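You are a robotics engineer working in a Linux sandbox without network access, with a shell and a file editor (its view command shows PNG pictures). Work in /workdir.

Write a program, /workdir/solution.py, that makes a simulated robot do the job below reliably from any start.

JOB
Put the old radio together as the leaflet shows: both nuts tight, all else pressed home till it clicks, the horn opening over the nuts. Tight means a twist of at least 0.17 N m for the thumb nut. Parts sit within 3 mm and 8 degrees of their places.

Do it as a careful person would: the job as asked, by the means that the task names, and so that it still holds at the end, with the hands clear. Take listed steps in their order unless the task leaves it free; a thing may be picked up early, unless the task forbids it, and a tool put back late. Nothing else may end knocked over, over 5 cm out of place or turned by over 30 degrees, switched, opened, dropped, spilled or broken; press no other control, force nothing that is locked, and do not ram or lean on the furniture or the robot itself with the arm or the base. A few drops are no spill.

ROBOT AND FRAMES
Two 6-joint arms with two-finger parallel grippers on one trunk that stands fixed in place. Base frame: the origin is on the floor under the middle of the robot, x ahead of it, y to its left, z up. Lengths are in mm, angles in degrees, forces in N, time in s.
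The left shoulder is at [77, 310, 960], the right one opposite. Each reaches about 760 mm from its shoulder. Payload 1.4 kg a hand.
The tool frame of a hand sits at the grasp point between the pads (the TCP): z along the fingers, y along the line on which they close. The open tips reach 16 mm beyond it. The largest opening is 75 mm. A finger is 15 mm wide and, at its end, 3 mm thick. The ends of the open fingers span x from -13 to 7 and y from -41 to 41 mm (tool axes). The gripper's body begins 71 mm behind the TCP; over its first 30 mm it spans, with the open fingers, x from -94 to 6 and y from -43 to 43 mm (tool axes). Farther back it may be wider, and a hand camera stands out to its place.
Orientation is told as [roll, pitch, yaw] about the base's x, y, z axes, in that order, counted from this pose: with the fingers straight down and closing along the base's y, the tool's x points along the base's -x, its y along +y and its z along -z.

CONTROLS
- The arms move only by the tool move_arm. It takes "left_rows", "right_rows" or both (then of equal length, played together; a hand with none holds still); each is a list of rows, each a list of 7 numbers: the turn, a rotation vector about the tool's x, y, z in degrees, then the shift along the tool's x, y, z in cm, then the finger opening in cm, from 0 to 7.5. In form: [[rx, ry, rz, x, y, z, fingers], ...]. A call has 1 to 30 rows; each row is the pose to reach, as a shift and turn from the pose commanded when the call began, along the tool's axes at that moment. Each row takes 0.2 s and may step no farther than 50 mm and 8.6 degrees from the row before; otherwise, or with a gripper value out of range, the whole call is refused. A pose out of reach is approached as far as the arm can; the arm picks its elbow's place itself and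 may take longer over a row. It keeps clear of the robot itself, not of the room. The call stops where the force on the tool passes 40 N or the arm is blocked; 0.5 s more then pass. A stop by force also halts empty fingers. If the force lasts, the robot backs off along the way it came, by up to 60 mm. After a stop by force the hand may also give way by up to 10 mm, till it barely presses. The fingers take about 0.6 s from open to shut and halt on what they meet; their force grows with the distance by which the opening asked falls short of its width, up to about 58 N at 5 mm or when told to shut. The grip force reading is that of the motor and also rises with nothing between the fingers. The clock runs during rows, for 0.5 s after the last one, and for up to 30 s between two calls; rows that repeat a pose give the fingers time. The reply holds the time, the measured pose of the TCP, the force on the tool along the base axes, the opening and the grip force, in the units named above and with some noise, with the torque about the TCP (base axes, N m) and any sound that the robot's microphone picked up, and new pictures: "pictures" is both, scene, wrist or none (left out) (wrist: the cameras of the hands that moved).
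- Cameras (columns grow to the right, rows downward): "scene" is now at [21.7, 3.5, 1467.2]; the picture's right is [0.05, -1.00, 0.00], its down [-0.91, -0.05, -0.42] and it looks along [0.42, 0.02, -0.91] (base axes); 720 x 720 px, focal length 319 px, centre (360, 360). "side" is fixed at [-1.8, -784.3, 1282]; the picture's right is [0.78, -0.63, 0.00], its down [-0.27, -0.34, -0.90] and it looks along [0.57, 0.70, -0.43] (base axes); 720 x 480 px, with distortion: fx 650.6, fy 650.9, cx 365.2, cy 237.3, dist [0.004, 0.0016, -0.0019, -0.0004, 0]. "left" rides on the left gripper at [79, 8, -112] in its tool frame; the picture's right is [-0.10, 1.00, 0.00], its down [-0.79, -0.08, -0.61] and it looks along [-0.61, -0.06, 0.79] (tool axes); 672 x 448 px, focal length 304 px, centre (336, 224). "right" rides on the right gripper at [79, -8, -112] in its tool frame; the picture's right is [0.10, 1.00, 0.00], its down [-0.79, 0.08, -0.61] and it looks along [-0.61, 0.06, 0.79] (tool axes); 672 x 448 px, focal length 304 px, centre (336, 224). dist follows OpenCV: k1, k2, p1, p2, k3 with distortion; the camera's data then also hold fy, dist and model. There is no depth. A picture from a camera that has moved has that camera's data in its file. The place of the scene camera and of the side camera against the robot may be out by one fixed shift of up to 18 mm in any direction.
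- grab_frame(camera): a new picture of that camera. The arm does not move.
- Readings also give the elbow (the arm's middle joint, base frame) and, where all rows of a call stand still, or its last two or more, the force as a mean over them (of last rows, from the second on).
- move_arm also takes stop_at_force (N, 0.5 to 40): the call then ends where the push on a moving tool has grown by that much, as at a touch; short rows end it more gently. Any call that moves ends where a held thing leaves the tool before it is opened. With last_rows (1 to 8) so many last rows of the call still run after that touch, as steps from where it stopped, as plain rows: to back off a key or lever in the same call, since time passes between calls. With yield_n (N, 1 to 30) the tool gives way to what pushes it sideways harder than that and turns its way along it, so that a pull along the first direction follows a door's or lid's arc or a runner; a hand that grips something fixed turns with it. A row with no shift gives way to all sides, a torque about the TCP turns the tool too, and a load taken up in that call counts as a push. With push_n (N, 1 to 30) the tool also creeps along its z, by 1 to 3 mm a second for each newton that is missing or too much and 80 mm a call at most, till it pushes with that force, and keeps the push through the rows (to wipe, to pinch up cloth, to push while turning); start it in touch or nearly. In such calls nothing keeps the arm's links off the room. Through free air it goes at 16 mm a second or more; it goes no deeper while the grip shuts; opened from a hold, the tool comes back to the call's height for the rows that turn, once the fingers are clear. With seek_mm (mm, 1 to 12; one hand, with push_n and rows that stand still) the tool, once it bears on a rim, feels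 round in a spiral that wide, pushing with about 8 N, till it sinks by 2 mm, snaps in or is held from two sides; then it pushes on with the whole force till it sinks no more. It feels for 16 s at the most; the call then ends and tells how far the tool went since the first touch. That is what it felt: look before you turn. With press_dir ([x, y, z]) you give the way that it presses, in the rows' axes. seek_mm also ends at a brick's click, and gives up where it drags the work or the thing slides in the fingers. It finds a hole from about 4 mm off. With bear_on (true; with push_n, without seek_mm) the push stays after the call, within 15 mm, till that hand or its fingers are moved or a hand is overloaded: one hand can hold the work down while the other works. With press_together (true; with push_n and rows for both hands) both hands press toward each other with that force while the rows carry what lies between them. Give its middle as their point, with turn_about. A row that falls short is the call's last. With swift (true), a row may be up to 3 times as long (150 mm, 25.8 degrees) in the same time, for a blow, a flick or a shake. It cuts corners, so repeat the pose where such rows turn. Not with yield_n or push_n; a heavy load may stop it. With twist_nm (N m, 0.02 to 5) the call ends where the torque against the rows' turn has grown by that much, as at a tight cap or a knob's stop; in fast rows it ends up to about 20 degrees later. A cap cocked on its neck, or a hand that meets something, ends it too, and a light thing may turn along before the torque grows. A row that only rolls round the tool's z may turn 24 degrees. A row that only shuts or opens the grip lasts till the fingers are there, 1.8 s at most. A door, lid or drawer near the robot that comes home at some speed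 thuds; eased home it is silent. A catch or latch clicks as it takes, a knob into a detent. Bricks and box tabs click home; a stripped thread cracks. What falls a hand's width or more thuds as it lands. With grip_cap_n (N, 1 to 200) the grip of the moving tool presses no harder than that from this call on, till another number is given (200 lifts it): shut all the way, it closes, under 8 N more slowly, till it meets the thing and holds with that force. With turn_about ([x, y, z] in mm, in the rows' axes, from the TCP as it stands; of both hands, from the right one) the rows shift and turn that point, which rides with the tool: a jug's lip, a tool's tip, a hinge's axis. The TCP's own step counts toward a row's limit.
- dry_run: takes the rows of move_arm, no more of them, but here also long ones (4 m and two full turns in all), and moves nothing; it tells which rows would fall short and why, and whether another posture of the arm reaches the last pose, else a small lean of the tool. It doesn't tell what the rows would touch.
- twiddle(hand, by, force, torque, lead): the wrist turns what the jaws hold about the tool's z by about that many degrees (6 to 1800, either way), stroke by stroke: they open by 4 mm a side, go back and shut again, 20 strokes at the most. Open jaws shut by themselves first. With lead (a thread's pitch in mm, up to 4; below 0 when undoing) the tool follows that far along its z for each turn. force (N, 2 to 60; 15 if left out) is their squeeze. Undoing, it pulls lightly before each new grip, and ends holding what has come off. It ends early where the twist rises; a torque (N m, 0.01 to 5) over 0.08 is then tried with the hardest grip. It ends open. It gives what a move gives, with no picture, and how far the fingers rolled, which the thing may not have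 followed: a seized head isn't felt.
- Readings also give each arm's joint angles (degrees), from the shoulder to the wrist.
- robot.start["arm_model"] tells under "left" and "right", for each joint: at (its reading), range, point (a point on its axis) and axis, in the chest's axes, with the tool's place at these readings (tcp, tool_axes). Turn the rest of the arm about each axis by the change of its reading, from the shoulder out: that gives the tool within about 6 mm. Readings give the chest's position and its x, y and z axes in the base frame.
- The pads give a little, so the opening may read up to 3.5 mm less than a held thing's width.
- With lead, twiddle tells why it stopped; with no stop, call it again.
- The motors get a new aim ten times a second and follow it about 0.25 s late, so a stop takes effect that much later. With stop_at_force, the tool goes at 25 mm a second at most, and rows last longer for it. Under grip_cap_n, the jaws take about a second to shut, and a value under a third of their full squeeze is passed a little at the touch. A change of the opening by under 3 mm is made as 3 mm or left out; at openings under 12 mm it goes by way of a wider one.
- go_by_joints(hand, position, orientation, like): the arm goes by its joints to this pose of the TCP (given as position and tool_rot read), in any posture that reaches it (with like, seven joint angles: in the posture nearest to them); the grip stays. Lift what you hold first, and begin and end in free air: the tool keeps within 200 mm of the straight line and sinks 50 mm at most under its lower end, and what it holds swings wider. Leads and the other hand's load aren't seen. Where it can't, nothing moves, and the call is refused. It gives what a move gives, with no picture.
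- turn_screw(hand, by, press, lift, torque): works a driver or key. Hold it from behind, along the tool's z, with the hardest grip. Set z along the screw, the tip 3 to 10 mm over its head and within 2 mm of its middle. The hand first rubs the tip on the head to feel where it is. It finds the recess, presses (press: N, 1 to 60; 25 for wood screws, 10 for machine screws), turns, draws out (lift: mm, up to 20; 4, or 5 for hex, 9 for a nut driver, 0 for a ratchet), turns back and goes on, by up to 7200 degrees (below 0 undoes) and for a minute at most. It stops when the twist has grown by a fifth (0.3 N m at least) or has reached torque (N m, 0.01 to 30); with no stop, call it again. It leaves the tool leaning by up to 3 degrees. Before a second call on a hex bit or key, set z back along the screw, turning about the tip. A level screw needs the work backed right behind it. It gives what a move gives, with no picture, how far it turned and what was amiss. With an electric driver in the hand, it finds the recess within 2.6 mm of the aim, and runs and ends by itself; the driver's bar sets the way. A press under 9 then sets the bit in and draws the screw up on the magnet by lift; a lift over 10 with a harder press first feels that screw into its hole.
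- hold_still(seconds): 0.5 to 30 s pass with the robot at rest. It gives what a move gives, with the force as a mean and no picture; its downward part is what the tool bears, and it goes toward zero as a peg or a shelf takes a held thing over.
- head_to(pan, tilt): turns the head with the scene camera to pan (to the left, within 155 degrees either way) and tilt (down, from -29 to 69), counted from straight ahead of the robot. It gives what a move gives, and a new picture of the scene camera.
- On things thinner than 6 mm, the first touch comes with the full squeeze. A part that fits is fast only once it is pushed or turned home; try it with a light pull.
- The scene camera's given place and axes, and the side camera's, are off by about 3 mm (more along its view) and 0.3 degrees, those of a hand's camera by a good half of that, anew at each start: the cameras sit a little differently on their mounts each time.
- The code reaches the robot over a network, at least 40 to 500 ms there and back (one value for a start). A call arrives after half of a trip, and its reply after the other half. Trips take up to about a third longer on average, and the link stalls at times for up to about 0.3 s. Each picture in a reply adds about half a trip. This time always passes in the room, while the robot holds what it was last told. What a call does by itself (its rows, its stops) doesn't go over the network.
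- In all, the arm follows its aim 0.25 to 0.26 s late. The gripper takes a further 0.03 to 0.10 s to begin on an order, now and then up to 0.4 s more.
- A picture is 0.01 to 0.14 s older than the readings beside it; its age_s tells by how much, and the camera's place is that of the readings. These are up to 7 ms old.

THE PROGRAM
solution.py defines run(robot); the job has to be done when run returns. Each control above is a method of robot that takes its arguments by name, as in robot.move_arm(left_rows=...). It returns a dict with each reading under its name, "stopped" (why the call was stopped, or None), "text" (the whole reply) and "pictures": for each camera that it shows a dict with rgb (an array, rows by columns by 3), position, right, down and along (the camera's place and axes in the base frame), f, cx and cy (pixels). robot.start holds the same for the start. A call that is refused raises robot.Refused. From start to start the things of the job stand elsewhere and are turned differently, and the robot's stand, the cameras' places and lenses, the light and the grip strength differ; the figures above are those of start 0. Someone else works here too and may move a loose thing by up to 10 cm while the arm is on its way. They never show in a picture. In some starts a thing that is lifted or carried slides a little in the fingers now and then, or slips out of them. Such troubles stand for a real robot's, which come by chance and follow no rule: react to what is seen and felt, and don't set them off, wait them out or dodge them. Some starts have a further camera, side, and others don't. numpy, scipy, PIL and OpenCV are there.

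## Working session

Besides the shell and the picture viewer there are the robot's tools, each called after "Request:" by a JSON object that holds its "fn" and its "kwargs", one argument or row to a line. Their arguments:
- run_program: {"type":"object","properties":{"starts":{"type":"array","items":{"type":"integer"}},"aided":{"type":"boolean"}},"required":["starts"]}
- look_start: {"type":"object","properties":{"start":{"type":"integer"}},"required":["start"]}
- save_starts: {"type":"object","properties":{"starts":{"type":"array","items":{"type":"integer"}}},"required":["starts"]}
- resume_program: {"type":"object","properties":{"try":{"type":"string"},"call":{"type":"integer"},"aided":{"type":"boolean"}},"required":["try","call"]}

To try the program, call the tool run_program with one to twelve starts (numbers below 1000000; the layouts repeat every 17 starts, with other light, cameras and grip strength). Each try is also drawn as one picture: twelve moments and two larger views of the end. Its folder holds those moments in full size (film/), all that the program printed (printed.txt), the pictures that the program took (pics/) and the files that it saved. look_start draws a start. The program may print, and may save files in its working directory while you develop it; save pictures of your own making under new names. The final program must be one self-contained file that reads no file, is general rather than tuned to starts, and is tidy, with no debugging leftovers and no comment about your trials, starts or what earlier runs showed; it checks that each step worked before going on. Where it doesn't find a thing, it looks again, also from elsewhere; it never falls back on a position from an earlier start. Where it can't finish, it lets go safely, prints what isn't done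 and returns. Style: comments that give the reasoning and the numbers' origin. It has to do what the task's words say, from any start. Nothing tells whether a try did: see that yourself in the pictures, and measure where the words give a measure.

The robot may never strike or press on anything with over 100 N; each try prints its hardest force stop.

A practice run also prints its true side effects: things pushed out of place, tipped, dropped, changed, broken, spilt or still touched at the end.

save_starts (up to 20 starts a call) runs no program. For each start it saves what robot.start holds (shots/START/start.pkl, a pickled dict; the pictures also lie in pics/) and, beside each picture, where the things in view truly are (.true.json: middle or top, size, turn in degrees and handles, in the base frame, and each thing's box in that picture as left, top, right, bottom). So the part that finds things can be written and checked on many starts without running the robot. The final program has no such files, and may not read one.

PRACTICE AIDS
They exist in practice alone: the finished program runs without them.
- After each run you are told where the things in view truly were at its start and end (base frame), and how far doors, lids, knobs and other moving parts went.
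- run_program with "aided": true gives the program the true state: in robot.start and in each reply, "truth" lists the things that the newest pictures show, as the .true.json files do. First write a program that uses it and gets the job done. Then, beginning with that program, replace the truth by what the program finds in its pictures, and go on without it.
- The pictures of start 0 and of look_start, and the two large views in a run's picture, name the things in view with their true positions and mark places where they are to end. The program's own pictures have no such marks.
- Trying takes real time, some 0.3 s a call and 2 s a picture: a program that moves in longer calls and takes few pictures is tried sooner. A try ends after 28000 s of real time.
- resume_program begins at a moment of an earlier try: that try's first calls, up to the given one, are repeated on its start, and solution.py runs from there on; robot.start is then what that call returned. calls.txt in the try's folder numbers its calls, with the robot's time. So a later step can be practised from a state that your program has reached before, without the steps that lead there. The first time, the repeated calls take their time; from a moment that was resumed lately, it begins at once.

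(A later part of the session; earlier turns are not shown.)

```bash
cd /workdir; for s in 0 3 5 8; do echo "=== $s"; awk '/STEP 11/{p=1} p' runs/016_start$s/log.txt | cut -c1-230 | head -90; done
```

```text
=== 0
2900.9 STEP 11 horn
2907.8 survey #277 cabinet [591.2 -40.9 812.8] [ 0.  -0.  -0.1] []
2911.9    look 1115
2912.0    loose #278 0.70 0.79 852.12 [ 599.2 -301.2  793.7] z [0.23, -0.97, 0.01]
2912.2    loose #279 0.70 0.79 851.05 [ 599.2 -301.2  793.6] z [0.23, -0.97, 0.01]
2912.4    loose #280 0.18 0.46 -50.13 [ 627.5 -411.2  748.6] z [-0.01, 0.01, 1.0]
2912.5    loose #281 0.20 0.57 205.82 [ 599.4 -297.3  767. ] z [0.3, -0.95, 0.08]
2912.7    loose #282 0.19 0.57 198.14 [ 606.9 -295.5  768. ] z [0.09, -0.99, 0.06]
2912.8    loose #283 0.44 0.86 856.63 [ 602.8 -298.   773.1] z [0.18, -0.98, 0.08]
2920.5 PLAN horn R grip 377 at [-19.7  -0.   77.7] z [0.87, 0.0, 0.5] cost 27.3 take 1.5 put 1.7 spare
2925.2    look 1117
2925.5    loose #284 0.91 0.82 842.77 [ 600.  -301.1  795.2] z [0.23, -0.97, 0.0]
2925.5   take horn [ 0.7 -1.1 -0.8] [-0.6 -0.3 -0.4]
2926.5   at grip horn [ 1.  -2.  -1.4] [0.3 0.2 0. ]
2927.4   at grip horn [-0.7 -0.2  1. ] [-0.  -0.2 -0.1]
2928.2   gripped right gap 15.9 horn 15.80
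2930.4    look 1122
2930.5    held #285 0.93 648.08 [ 599.4 -299.8  827.3] z [0.23, -0.97, 0.01]
2933.5    look 1124
2933.6    held #286 0.92 670.66 [ 507.1 -256.4  825.9] z [-0.17, -0.98, -0.01]
2935.5   laid right gap 15.9 [ 8.6 -5.3 -4.5] [-0.4 -0.4 -0.2] [ 0.   0.4  0.4 -0.4  0.2 -0.4]
2939.1    look 1129
2939.3    loose #287 0.42 0.89 625.86 [ 508.3 -259.5  792.6] z [-0.15, -0.99, 0.01]
2939.5    loose #288 0.41 0.89 635.41 [ 508.1 -259.7  793.8] z [-0.15, -0.99, 0.0]
2939.7    loose #289 0.07 0.60 12.34 [ 483.5 -388.2  748.5] z [0.01, 0.0, 1.0]
2939.8    loose #290 0.17 0.62 215.50 [ 503.2 -251.5  767.6] z [-0.05, -1.0, 0.08]
2940.0    loose #291 0.17 0.59 164.18 [ 511.9 -254.9  768.4] z [-0.24, -0.97, 0.07]
2940.2    loose #292 0.59 0.84 725.78 [ 512.1 -254.1  766. ] z [-0.23, -0.94, 0.23]
2948.7 PLAN horn R grip 370 at [-17.2  -0.   79.8] z [0.77, 0.0, -0.64] cost 18.4 take 1.2 put 1.1 spare
2955.4    look 1131
2955.6    loose #293 0.37 0.62 298.92 [ 510.5 -248.6  792.2] z [-0.18, -0.98, 0.02]
2955.6   SETBACK it is not where it was
2964.3 survey #294 cabinet [591.2 -40.9 812.8] [ 0.  -0.  -0.1] []
2968.8    look 1136
2969.0    loose #295 0.41 0.90 706.83 [ 508.1 -257.   791.4] z [-0.15, -0.99, 0.03]
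2969.2    loose #296 0.39 0.90 682.83 [ 508.7 -256.9  791.8] z [-0.16, -0.99, 0.02]
2969.3    loose #297 0.18 0.60 33.65 [ 487.9 -384.1  748.6] z [0.01, -0.0, 1.0]
2969.5    loose #298 0.11 0.62 182.61 [ 502.5 -252.8  769.5] z [-0.05, -1.0, 0.06]
2969.6    loose #299 0.17 0.59 169.71 [ 513.6 -250.1  768.2] z [-0.25, -0.97, 0.07]
2969.8    loose #300 0.53 0.86 771.61 [ 511.5 -254.   788.2] z [-0.24, -0.96, 0.11]
2977.4 PLAN horn R grip 370 at [-17.2  -0.   79.8] z [0.77, 0.0, -0.64] cost 19.8 take 2.7 put 1.1 spare
2982.9    look 1138
2983.2    loose #301 0.36 0.58 309.81 [ 515.  -247.4  790.1] z [-0.2, -0.98, 0.03]
2983.2   SETBACK it is not where it was
2991.2 survey #302 cabinet [591.2 -40.9 812.8] [ 0.  -0.  -0.1] []
2995.1    look 1143
2995.4    loose #303 0.40 0.87 846.71 [ 508.2 -256.1  790.7] z [-0.16, -0.99, 0.03]
2995.6    loose #304 0.35 0.87 863.53 [ 508.3 -256.8  791.8] z [-0.16, -0.99, 0.02]
2995.7    loose #305 0.05 0.62 180.04 [ 490.  -365.3  748.8] z [-0.02, -0.0, 1.0]
2995.9    loose #306 0.18 0.60 357.28 [ 509.7 -250.8  770.2] z [-0.18, -0.98, 0.05]
2996.1    loose #307 0.17 0.61 358.20 [ 510.6 -251.7  768.9] z [-0.23, -0.97, 0.06]
2996.2    loose #308 0.66 0.88 947.11 [ 510.  -247.1  758.4] z [-0.16, -0.95, 0.25]
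3004.1 PLAN horn R grip 20 at [-41.    0.  117.7] z [0.77, -0.0, -0.64] cost 20.3 take 1.9 put 1.7 spare
3009.3    look 1145
3009.5    loose #309 0.41 0.86 625.77 [ 506.9 -256.3  784.4] z [-0.17, -0.98, 0.05]
3009.5   take horn [-1.7 -2.1  3.3] [ 0.  -1.3  0.7]
3010.8   at grip horn [ 1.1  0.5 -1.2] [-0.1 -0.1  0.4]
3011.8   at grip horn [-0.2  0.6 -1.5] [-0.  -0.1  0. ]
3012.7   gripped right gap 21.3 horn 19.30
3015.0    look 1150
3015.1    held #310 0.39 468.04 [ 509.6 -258.4  817.4] z [-0.18, -0.98, 0.06]
3015.3    held #311 0.85 592.38 [ 512.4 -251.1  798.4] z [-0.19, -0.95, 0.25]
3015.3   slid [ 19.3   1.2 -10.3] [  0.6 -11.   -0.2]
3021.2    look 1152
3021.3    held #312 0.87 343.05 [ 539.3 -381.6  774.3] z [-0.11, -0.18, 0.98]
3023.8   laid right gap 21.1 [16.2  3.2 -4.1] [ 0.3 -0.9  0. ] [ 0.2  0.1  0.4 -0.1 -0.8  0.3]
3027.6    look 1157
3027.9    loose #313 0.77 0.72 683.20 [ 535.6 -401.7  746.7] z [-0.0, 0.0, 1.0]
3035.3 PLAN horn R grip 245 at [-16.4   1.2 150.3] z [-0.34, -0.91, -0.24] cost 10.5 take 5.8 put 4.7 final
3042.4    look 1160
3042.6    loose #314 0.63 0.66 817.86 [ 534.9 -404.2  747.9] z [-0.0, -0.0, 1.0]
3042.6   take horn [-3.1  1.3  1.7] [0.1 0.4 0.2]
3043.9   at grip horn [-1.  -2.1 -0.4] [-0.1 -0.1 -0.4]
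3044.6   gripped right gap 28.3 horn 26.00
3046.9    look 1164
3047.0    held #315 0.16 448.93 [ 531.5 -403.   779.1] z [0.01, 0.0, 1.0]
3047.2    held #316 0.49 828.72 [ 527.4 -408.9  778.8] z [0.04, 0.02, 1.0]
3047.2   slid [-6.9  1.4 -0.1] [0.8 1.5 0.5]
3050.9   posts 151 7.14 [[-145.9  232.4  170.3]
 [-288.1    0.7  199.6]] [1. 1.]
3056.4    look 1167
3056.5    socket #317 0.97 [591.6 -43.  813.4] z [-0.0, 0.0, 1.0]
3060.8    look 1169
3060.9    socket #318 0.98 [591.4 -42.  815.4] z [-0.0, 0.0, 1.0]
3061.1    horn #319 0.72 [ 644.9 -171.3  833.9] z [-0.03, 0.03, 1.0]
3061.2    horn #320 0.72 [ 644.9 -171.3  833.9] z [-0.03, 0.03, 1.0]
3061.2    horn #321 0.82 [ 644.7 -171.1  834. ] z [-0.03, 0.03, 1.0]
3061.2    horn #322 0.82 [ 644.7 -171.1  834. ] z [-0.03, 0.03, 1.0]
3061.2   line up right gap 28.2 [-13.8   8.1  18.2] [ 1.9  1.5 -2.7] [0. 0. 0.] [0. 0. 0.]
3065.7    look 1171
=== 3
2265.6 STEP 11 horn
2275.6 survey #279 cabinet [527.9 -18.7 808.6] [ 0.  -0.  -0.5] []
2283.1    look 678
2283.3    loose #280 0.26 0.31 165.54 [ 574.5 -262.6  789.3] z [0.96, 0.27, -0.0]
2283.5    loose #281 0.26 0.32 120.60 [ 574.6 -263.   789. ] z [0.96, 0.27, 0.0]
2283.7    loose #282 0.26 0.00 -34.65 [ 719.8 -241.5  744.6] z [-0.0, 0.01, 1.0]
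2283.9    loose #283 0.24 0.34 111.27 [ 575.5 -261.6  763.5] z [0.98, 0.18, 0.08]
2284.1    loose #284 0.67 0.50 513.62 [ 575.6 -262.3  762.3] z [0.97, 0.21, 0.08]
2284.3    loose #285 0.74 0.50 535.06 [ 576.4 -262.2  757.9] z [0.97, 0.21, 0.08]
2293.2 survey #286 cabinet [527.9 -18.7 808.6] [ 0.  -0.  -0.5] []
2293.2   SETBACK no hand can take it as it lies
2298.6 survey #287 cabinet [527.9 -18.7 808.6] [ 0.  -0.  -0.5] []
2303.1    look 683
2303.4    loose #288 0.24 0.24 7.99 [ 577.5 -263.2  791.5] z [0.96, 0.26, -0.02]
2303.6    loose #289 0.12 0.22 24.17 [ 577.  -259.4  788.2] z [1.0, 0.0, 0.01]
2303.8    loose #290 0.16 0.01 -33.29 [ 721.  -201.5  744.5] z [0.0, 0.0, 1.0]
2304.1    loose #291 0.23 0.27 -11.18 [ 577.4 -263.9  763.2] z [0.97, 0.25, 0.08]
2304.3    loose #292 0.68 0.37 399.55 [ 577.  -262.9  759.9] z [0.97, 0.21, 0.09]
2304.4    loose #293 0.72 0.37 508.17 [ 579.  -262.7  752.4] z [0.97, 0.21, 0.12]
2313.2 survey #294 cabinet [527.9 -18.7 808.6] [ 0.  -0.  -0.5] []
2313.2   SETBACK no hand can take it as it lies
2313.2 RESULT 11 False
2319.8 survey #295 cabinet [527.9 -18.7 808.6] [ 0.  -0.  -0.5] []
=== 5
2896.3 STEP 11 horn
2903.2 survey #260 cabinet [533.2 -93.  810. ] [ 0.  -0.  -0.6] []
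2906.6    look 1109
2906.9    loose #261 0.68 0.75 843.95 [ 564.7 -373.8  744.5] z [0.01, 0.0, 1.0]
2907.0    loose #262 0.20 0.61 114.50 [ 493.4 -302.6  791.7] z [0.88, -0.47, 0.0]
2907.2    loose #263 0.68 0.76 835.76 [ 565.  -373.8  744.5] z [0.01, 0.0, 1.0]
2907.4    loose #264 0.24 0.52 53.52 [ 486.7 -279.7  764.8] z [0.85, -0.51, 0.07]
2907.6    loose #265 0.22 0.45 -9.20 [ 467.6 -320.5  765.1] z [0.97, -0.24, 0.08]
2907.7    loose #266 0.68 0.75 842.79 [ 564.3 -373.7  743.2] z [0.02, 0.0, 1.0]
2907.8 PLAN horn R grip 392 at [-28.2   0.  148.2] z [-0.64, -0.0, -0.77] cost 3.4 take 1.4 put 2.0 final
2910.3    look 1111
2910.5    loose #267 0.58 0.41 462.03 [ 567.  -378.2  745.5] z [-0.01, 0.02, 1.0]
2910.5   SETBACK it is not where it was
2916.6 survey #268 cabinet [533.2 -93.  810. ] [ 0.  -0.  -0.6] []
2919.9    look 1116
2920.1    loose #269 0.67 0.77 821.06 [ 565.6 -373.7  744.2] z [0.01, 0.0, 1.0]
2920.3    loose #270 0.32 0.58 290.75 [ 492.9 -382.4  793.2] z [0.99, 0.14, -0.03]
2920.5    loose #271 0.66 0.76 808.59 [ 566.3 -373.6  744.9] z [-0.0, -0.0, 1.0]
2920.6    loose #272 0.22 0.45 65.90 [ 443.1 -329.2  764.1] z [0.99, -0.08, 0.08]
2920.8    loose #273 0.26 0.47 42.19 [ 461.2 -343.8  765.2] z [1.0, 0.05, 0.07]
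2920.9    loose #274 0.66 0.77 805.61 [ 565.3 -373.7  743.6] z [0.01, 0.0, 1.0]
2921.0 PLAN horn R grip 392 at [-28.2   0.  148.2] z [-0.64, -0.0, -0.77] cost 6.4 take 2.9 put 2.0 final
2923.4    look 1118
2923.6    loose #275 0.71 0.44 471.16 [ 567.5 -374.2  745.7] z [-0.01, -0.0, 1.0]
2923.6   take horn [-1.2 -0.9 -1.4] [-0.1 -0.7  0.4]
2924.9   at grip horn [2.6 0.7 1.7] [-0.1  0.2 -0.2]
2925.6   at grip horn [ 2.2  0.5 -0.4] [ 0.1  0.5 -0. ]
2926.4   gripped right gap 22.1 horn 22.50
2928.6    look 1123
2928.7    held #276 0.46 373.56 [ 561.  -371.8  777.6] z [0.02, 0.0, 1.0]
2928.9    held #277 0.39 416.44 [ 564.9 -368.5  777.7] z [-0.01, -0.02, 1.0]
2931.3   posts 88 7.53 [[-271.5  104.9  172.7]
 [-156.5  264.6  194.5]] [1. 1.]
2936.2    look 1126
2936.2    socket #278 0.98 [532.5 -94.  810.4] z [-0.0, 0.0, 1.0]
2939.8    look 1128
2939.8    socket #279 0.95 [533.6 -92.9 810.3] z [0.0, -0.0, 1.0]
2940.1    horn #280 0.15 [ 592.8 -238.8  810. ] z [-0.14, 0.03, 0.99]
2940.1    horn #281 0.15 [ 592.8 -238.8  810. ] z [-0.14, 0.03, 0.99]
2940.2    horn #282 0.18 [ 592.8 -238.4  811.4] z [-0.14, 0.03, 0.99]
2940.2    horn #283 0.18 [ 592.8 -238.4  811.4] z [-0.14, 0.03, 0.99]
2940.2   SETBACK its plug is not to be seen
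2948.9    look 1132
2949.1    held #284 0.51 350.52 [ 568.1 -372.6  781.9] z [-0.0, -0.01, 1.0]
2949.3    held #285 0.42 368.69 [ 571.6 -371.3  782.1] z [-0.03, -0.02, 1.0]
2951.6   laid right gap 22.1 [ 4.   5.6 -1. ] [ 0.3 -0.3 -0. ] [ 0.1  0.4 -0.1 -0.  -0.5 -0.4]
2959.7 survey #286 cabinet [533.2 -93.  810. ] [ 0.  -0.  -0.6] []
2963.8    look 1139
2964.0    loose #287 0.62 0.79 693.44 [ 568.  -371.6  744.6] z [-0.0, -0.0, 1.0]
2964.2    loose #288 0.32 0.61 284.07 [ 504.  -387.6  793. ] z [0.96, 0.29, -0.02]
2964.3    loose #289 0.64 0.79 693.58 [ 567.6 -371.8  745.2] z [-0.0, -0.0, 1.0]
2964.5    loose #290 0.27 0.34 -69.40 [ 449.6 -372.4  764.6] z [0.97, 0.21, 0.08]
2964.7    loose #291 0.28 0.38 -26.87 [ 466.9 -362.9  765.3] z [0.94, 0.33, 0.07]
2964.8    loose #292 0.65 0.77 701.00 [ 567.5 -372.   742.6] z [0.01, 0.0, 1.0]
2964.9 PLAN horn R grip 347 at [-28.3  -0.1 148.7] z [-0.51, -0.17, -0.85] cost 8.2 take 4.4 put 2.4 final
2967.7    look 1141
2968.0    loose #293 0.56 0.76 638.18 [ 568.  -371.1  745. ] z [-0.0, -0.01, 1.0]
2968.0   take horn [-0.1 -0.6 -0.6] [-0.2 -0.1  0.5]
2969.2   at grip horn [ 0.6 -0.5 -0.3] [-0.1  0.   0.2]
2970.0   gripped right gap 23.0 horn 22.50
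2972.3    look 1145
2972.5    held #294 0.25 418.59 [ 568.  -372.8  778.2] z [0.0, -0.0, 1.0]
2972.6    held #295 0.38 264.10 [ 671.9 -381.8  790.7] z [-0.65, 0.02, 0.76]
2975.1   posts 105 7.75 [[-289.2  108.3  200.6]
 [-138.6  256.4  184.9]] [1. 1.]
2979.9    look 1148
2980.0    socket #296 0.99 [532.3 -94.2 810.1] z [-0.0, 0.0, 1.0]
2983.9    look 1150
2984.0    socket #297 0.99 [535.  -92.9 810.5] z [-0.0, 0.0, 1.0]
2984.2    horn #298 0.62 [ 564.  -214.9  825.9] z [0.04, -0.02, 1.0]
2984.2    horn #299 0.62 [ 564.  -214.9  825.9] z [0.04, -0.02, 1.0]
2984.2    horn #300 0.88 [ 564.1 -214.9  825.5] z [0.04, -0.02, 1.0]
2984.3    horn #301 0.88 [ 564.1 -214.9  825.5] z [0.04, -0.02, 1.0]
2984.3   line up right gap 23.0 [ 7.8 -0.4 12.5] [-1.1 -2.6  3.3] [0. 0. 0.] [0. 0. 0.]
2987.6    look 1152
2987.7    socket #302 0.99 [534.7 -93.1 810.4] z [-0.0, 0.0, 1.0]
2991.9    look 1154
2992.0    socket #303 0.99 [531.9 -94.4 810.1] z [-0.0, 0.0, 1.0]
2992.3    horn #304 0.60 [ 570.3 -214.5  810.4] z [0.01, -0.0, 1.0]
2992.3    horn #305 0.60 [ 570.3 -214.5  810.4] z [0.01, -0.0, 1.0]
2992.3    horn #306 0.77 [ 569.8 -214.1  810.7] z [0.04, 0.0, 0.99]
2992.3    horn #307 0.77 [ 569.8 -214.1  810.7] z [0.04, 0.0, 0.99]
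2992.3   line up right gap 23.0 [ 2.1 -1.3 -2.2] [-0.1 -0.4 -2.2] [0. 0. 0.] [0. 0. 0.]
2996.2    look 1156
2996.3    socket #308 0.99 [532.2 -94.3 810.5] z [-0.0, 0.0, 1.0]
3000.6    look 1158
3000.7    socket #309 0.95 [534.5 -92.7 810.6] z [-0.0, 0.0, 1.0]
3001.0    horn #310 0.00 [ 568.1 -214.7  811.6] z [15.69, 9.28, 23.66]
3001.0    horn #311 0.00 [ 568.1 -214.7  811.6] z [15.69, 9.28, 23.66]
3001.0    horn #312 0.00 [ 568.1 -214.7  811.6] z [15.69, 9.28, 23.66]
=== 8
2348.2 STEP 11 horn
2356.7 survey #348 cabinet [534.2  11.4 818. ] [ 0.  -0.  -0.1] ['link', 'thumb nut', 'thumb nut']
2359.8    look 848
2360.0    loose #349 0.79 0.61 695.00 [ 492.7 -476.9  750.5] z [0.01, 0.0, 1.0]
2368.5 PLAN horn R grip 244 at [-16.3   0.7 150.2] z [-0.5, -0.84, -0.22] cost 9.1 take 5.5 put 3.6 final
2376.5    look 850
2376.7    loose #350 0.67 0.46 728.53 [ 493.1 -479.1  750.4] z [-0.0, 0.0, 1.0]
2376.7   take horn [-2.  -0.3  1.1] [-0.1 -1.2  0.7]
2378.7   at grip horn [-0.6 -1.4 -0.5] [ 0.3  0.1 -0.4]
2380.0   gripped right gap 28.7 horn 26.00
2382.9    look 854
2383.1    held #351 0.24 107.94 [ 490.9 -476.9  782.2] z [0.0, -0.01, 1.0]
2383.2    held #352 0.63 591.87 [ 483.9 -480.3  781.8] z [0.05, -0.01, 1.0]
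2383.2   slid [-5.8  4.   0.1] [1.7 1.1 0.7]
2388.7   posts 286 6.78 [[-224.9  106.9  152. ]
 [-114.2  196.4  212.1]] [1. 1.]
2396.5    look 857
2396.6    socket #353 0.92 [533.8  11.5 820.4] z [0.0, -0.0, 1.0]
2400.3    look 859
2400.3    socket #354 0.95 [535.8  11.7 818.9] z [0.01, 0.01, 1.0]
2400.6    horn #355 0.56 [ 585.1 -120.6  837. ] z [-0.05, 0.07, 1.0]
2400.6    horn #356 0.56 [ 585.1 -120.6  837. ] z [-0.05, 0.07, 1.0]
2400.7    horn #357 0.86 [ 585.  -120.4  837.3] z [-0.05, 0.07, 1.0]
2400.7    horn #358 0.86 [ 585.  -120.4  837.3] z [-0.05, 0.07, 1.0]
2400.7   line up right gap 28.7 [-10.9   9.7  16.3] [ 3.9  3.1 -3.1] [0. 0. 0.] [0. 0. 0.]
2406.2    look 861
2406.3    socket #359 0.84 [535.4  12.  818.1] z [-0.01, 0.01, 1.0]
2410.3    look 863
2410.4    socket #360 0.94 [532.3  10.5 820.6] z [0.0, -0.0, 1.0]
2410.7    horn #361 0.36 [ 575.9 -110.6  818.9] z [0.03, -0.01, 1.0]
2410.7    horn #362 0.36 [ 575.9 -110.6  818.9] z [0.03, -0.01, 1.0]
2410.8    horn #363 0.50 [ 572.9 -108.4  820.8] z [0.02, -0.02, 1.0]
2410.8    horn #364 0.50 [ 572.9 -108.4  820.8] z [0.02, -0.02, 1.0]
2410.8   line up right gap 28.7 [ 1.2 -2.2 -0.1] [-0.6 -1.6  2.7] [0. 0. 0.] [0. 0. 0.]
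2412.0   SETBACK a move was refused (row 1 steps farther than a row can; nothing moved)
2431.1    look 867
2431.2    held #365 0.28 235.88 [ 485.6 -478.7  779.6] z [0.05, -0.01, 1.0]
2431.3    held #366 0.61 620.06 [ 477.3 -481.6  780. ] z [0.12, 0.01, 0.99]
2431.3   slid [-6.1  5.5 -0.2] [ 2.8  2.6 -1.6]
2436.6   laid right gap 27.7 [ 4.6  0.9 -0.9] [ 0.  -0.2  0.1] [-0.2  0.3  0.6 -0.8  0.4  0. ]
2446.6 survey #367 cabinet [534.2  11.4 818. ] [ 0.  -0.  -0.1] ['link', 'thumb nut']
2450.7    look 874
2450.9    loose #368 0.37 0.95 53.30 [ 472.5 -461.8  766.1] z [0.62, -0.78, 0.0]
2451.0    loose #369 0.57 0.93 62.16 [ 480.8 -472.   754. ] z [0.0, 0.0, 1.0]
2451.1    loose #370 0.54 0.96 64.09 [ 483.8 -472.2  771. ] z [0.0, -0.0, -1.0]
2451.2    loose #371 0.46 0.95 63.10 [ 467.9 -468.5  766.4] z [0.95, -0.31, -0.01]
2451.3    loose #372 0.53 0.94 64.22 [ 482.  -472.8  751.6] z [0.02, 0.05, 1.0]
2451.6    loose #373 0.77 0.63 791.13 [ 493.9 -474.1  749.4] z [0.01, -0.0, 1.0]
2461.0 PLAN horn R grip 286 at [-16.3   0.5 150.5] z [-0.5, -0.61, -0.61] cost 10.6 take 6.6 put 3.6 final
2472.2    look 876
2472.5    loose #374 0.70 0.55 669.52 [ 492.7 -478.7  752.3] z [-0.0, 0.01, 1.0]
2472.5   take horn [-4.4  1.4 -0.8] [-0.6 -0.8  0.5]
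2474.8   at grip horn [-0.3 -4.5  1. ] [ 0.5 -0.3 -0.2]
2476.4   at grip horn [0.2 1.7 0.1] [-0.3  0.1  0.1]
2477.7   gripped right gap 27.1 horn 26.00
2480.8    look 881
2481.0    held #375 0.38 303.93 [ 486.  -476.4  783.3] z [0.03, 0.01, 1.0]
2481.1    held #376 0.61 613.15 [ 485.2 -479.4  783.4] z [0.03, 0.02, 1.0]
2481.1   slid [-4.   1.3 -0.5] [0.8 0.8 5. ]
2486.3   posts 267 6.86 [[-269.9   94.2  131.1]
 [-135.   216.4  193.9]] [1. 1.]
2492.3    look 884
2492.4    socket #377 0.79 [532.7  12.  820.5] z [0.01, -0.0, 1.0]
2495.8    look 886
2495.9    socket #378 0.87 [533.7  10.5 818.2] z [0.01, 0.01, 1.0]
2496.4    horn #379 0.50 [ 576.9 -119.6  832.2] z [0.01, 0.04, 1.0]
2496.4    horn #380 0.50 [ 576.9 -119.6  832.2] z [0.01, 0.04, 1.0]
2496.4    horn #381 0.83 [ 576.8 -119.5  832.2] z [0.01, 0.04, 1.0]
2496.4    horn #382 0.83 [ 576.8 -119.5  832.2] z [0.01, 0.04, 1.0]
2496.4   line up right gap 27.1 [-2.8  8.9 11.2] [ 2.4 -0.5  5.2] [0. 0. 0.] [0. 0. 0.]
2500.6    look 888
2500.7    socket #383 0.84 [533.6  10.6 817.8] z [0.01, 0.01, 1.0]
2505.1    look 890
2505.1    socket #384 0.78 [534.   12.8 821.1] z [0.01, -0.0, 1.0]
2505.5    horn #385 0.55 [ 572.1 -108.6  820.2] z [-0.0, 0.01, 1.0]
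2505.5    horn #386 0.55 [ 572.1 -108.6  820.2] z [-0.0, 0.01, 1.0]
2505.6    horn #387 0.23 [ 572.2 -108.4  820.3] z [-0.04, 0.0, 0.87]
2505.6    horn #388 0.23 [ 572.2 -108.4  820.3] z [-0.04, 0.0, 0.87]
2505.6   line up right gap 27.1 [ 1.9 -2.2 -0.7] [ 0.3  0.1 -0.6] [0. 0. 0.] [0. 0. 0.]
2505.6   lined up: tilt 54 eye [-116.1  -36.   204.2] gap 27.1
2505.6 STATE lined11 call 890
2506.5   SETBACK a move was refused (row 1 steps farther than a row can; nothing moved)
2517.0    look 894
2517.1    held #389 0.58 595.35 [ 488.5 -474.5  780.4] z [0.03, -0.01, 1.0]
2517.3    held #390 0.58 595.78 [ 488.4 -474.3  780.3] z [0.03, -0.01, 1.0]
2519.3   laid right gap 27.1 [1.3 2.  1.7] [0.2 0.  0. ] [ 0.2  0.1  0.9 -0.8 -0.5  0.2]
2525.7 survey #391 cabinet [534.2  11.4 818. ] [ 0.  -0.  -0.1] ['thumb nut', 'thumb nut']
2528.2    look 901
2528.3    loose #392 0.31 0.01 0.00 [ 533.6 -496.9  753.8] z [0.0, 0.0, 1.0]
2528.5    loose #393 0.68 0.10 10.03 [ 507.9 -481.1  753.9] z [0.0, 0.0, 1.0]
```

```bash
cd /workdir; python dev/mont.py v/a.png 4 1 0 - runs/016_start5/o/0261* runs/016_start5/o/0267* runs/016_start5/o/0275* runs/016_start5/o/0276* runs/016_start5/o/0298* runs/016_start5/o/0299* runs/016_start8/o/0349* runs/016_start8/o/0350* runs/016_start8/o/0351* runs/016_start8/o/0352* runs/016_start0/o/0314* runs/016_start0/o/0316*; cat dev/mont.py | head -30; cat dev/looks.py dev/lib.py
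```

```text
import sys,cv2,numpy as np
# usage: mont.py out cols scale rot180 crop(x0,y0,x1,y1|-) files...
out,cols,sc,rot,crop=sys.argv[1],int(sys.argv[2]),float(sys.argv[3]),int(sys.argv[4]),sys.argv[5]
ims=[]
for f in sys.argv[6:]:
    im=cv2.imread(f)
    if crop!='-':
        x0,y0,x1,y1=map(int,crop.split(','));im=im[y0:y1,x0:x1]
    if rot: im=im[::-1,::-1]
    im=cv2.resize(im,None,fx=sc,fy=sc,interpolation=cv2.INTER_CUBIC if sc>1 else cv2.INTER_AREA)
    cv2.putText(im,f.split('/')[-1][:-4],(3,12),0,0.45,(0,255,255),1)
    ims.append(im)
H=max(i.shape[0] for i in ims);W=max(i.shape[1] for i in ims)
ims=[cv2.copyMakeBorder(i,0,H-i.shape[0],0,W-i.shape[1],0) for i in ims]
while len(ims)%cols: ims.append(ims[0]*0)
cv2.imwrite(out,np.vstack([np.hstack(ims[i:i+cols]) for i in range(0,len(ims),cols)]))
"""saved hand looks -> bench, arm, view"""
exec(open('/workdir/dev/lib.py').read())
class _R: start={h+k:v for h in('left','right') for k,v in(('_tool_rot',[0,0,0]),('_position',[300,0,1000]))}
def load_look(path,look=True):
    S=pickle.load(open(path,'rb'));b=Bench();vars(b).update(S['bench'])
    for t,(T,place) in zip(b.things,S['things']): t.T,t.place=T,place
    a=Arm(_R,S['hand']);s=S['arms'][0];vars(a).update(s,held=None if s['held'] is None else b.things[s['held']]);a.reply=S['reply']
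    p=dict(S['picture'],rgb=cv2.imdecode(S['picture']['rgb'],1)[:,:,::-1].copy());a.picture=lambda:p
    return b,a,(b.look(a) if look else View(p,a.camera(a.q))),S['truth']
import sys,glob,pickle,time,os
sys.path.insert(0,'/workdir/dev')
def TRACE(*a): pass
for _f in sorted(glob.glob('/workdir/src/[a-y]_*.py')): exec(compile(open(_f).read(),_f,'exec'))
np.set_printoptions(precision=2,suppress=True,linewidth=170)
def loadlog(d):
    L=pickle.load(open(d+'/log.pkl','rb'))
    for e in L:
        for c,p in e['pics'].items(): p['path']=d+'/'+p['file']
    return L
def withrgb(p): return dict(p,rgb=cv2.imread(p['path'])[:,:,::-1].copy())
def tile(ims,cols,out='/workdir/v/a.png'):
    H=max(i.shape[0] for i in ims);W=max(i.shape[1] for i in ims)
    ims=[cv2.copyMakeBorder(np.ascontiguousarray(i),0,H-i.shape[0],0,W-i.shape[1],0) for i in ims]
    while len(ims)%cols: ims.append(ims[0]*0)
    cv2.imwrite(out,np.vstack([np.hstack(ims[i:i+cols]) for i in range(0,len(ims),cols)])[:,:,::-1])
def overlay(view,items,pad=12,size=(400,300),flip=False,rgb=None):
    im=np.clip(view.rgb,0,255).astype(np.uint8) if rgb is None else rgb
    im=im.copy();im[view.free==0]=im[view.free==0]*.75+(0,0,30)
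    U=[view.project(carry(T,s.edges(carry(inv(T),view.eye))[0]))[0] for s,T in items];uv=np.vstack(U)
    lo=np.clip(uv.min(0)-pad,0,np.array(im.shape[1::-1])-20).astype(int);hi=np.maximum(uv.max(0)+pad,lo+20).astype(int);im=im[lo[1]:hi[1],lo[0]:hi[0]]
    k=min(size[0]/im.shape[1],size[1]/im.shape[0]);im=cv2.resize(im,None,fx=k,fy=k,interpolation=cv2.INTER_CUBIC)
    for a in np.round((uv-lo+.5)*k-.5).astype(int):
        if 0<=a[0]<im.shape[1] and 0<=a[1]<im.shape[0]: im[a[1]:a[1]+1+(k>3),a[0]:a[0]+1+(k>3)]=(0,255,255)
    return im[::-1,::-1] if flip else im
def scenes():
    for d in sorted(glob.glob('/workdir/runs/00[467]_*')):
        L=loadlog(d)
        if len(L)>3: yield d,withrgb(L[3]['pics']['scene']),L[0]['truth']
KINDS=PARTS+[HOLDER]
def truth_poses(truth):
    """cabinet pose and the part poses (in the order of KINDS) from a full truth list"""
    c=truth[0];cab=shift(np.array(c['centre'])+[0,0,25])@turn(Z,c['yaw']+90);out=[]
    assert len(truth)==14
    for k,t in zip(KINDS,truth[1:]):
        n=t['name'];y=t['yaw'];tilt=t['tilt']
        R={'brass link':turn(Z,y),'radio valve':turn(Z,y+90)@turn(X,-tilt),'tuning coil':turn(Z,y)@turn(Y,tilt),'speaker horn':turn(Z,y-90)@turn(Y,tilt),'coil holder':turn(Z,y+90)}.get(n,pose())
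        out.append(shift(t['centre'])@R@shift(-k.shape.middle))
    return cab,out
```

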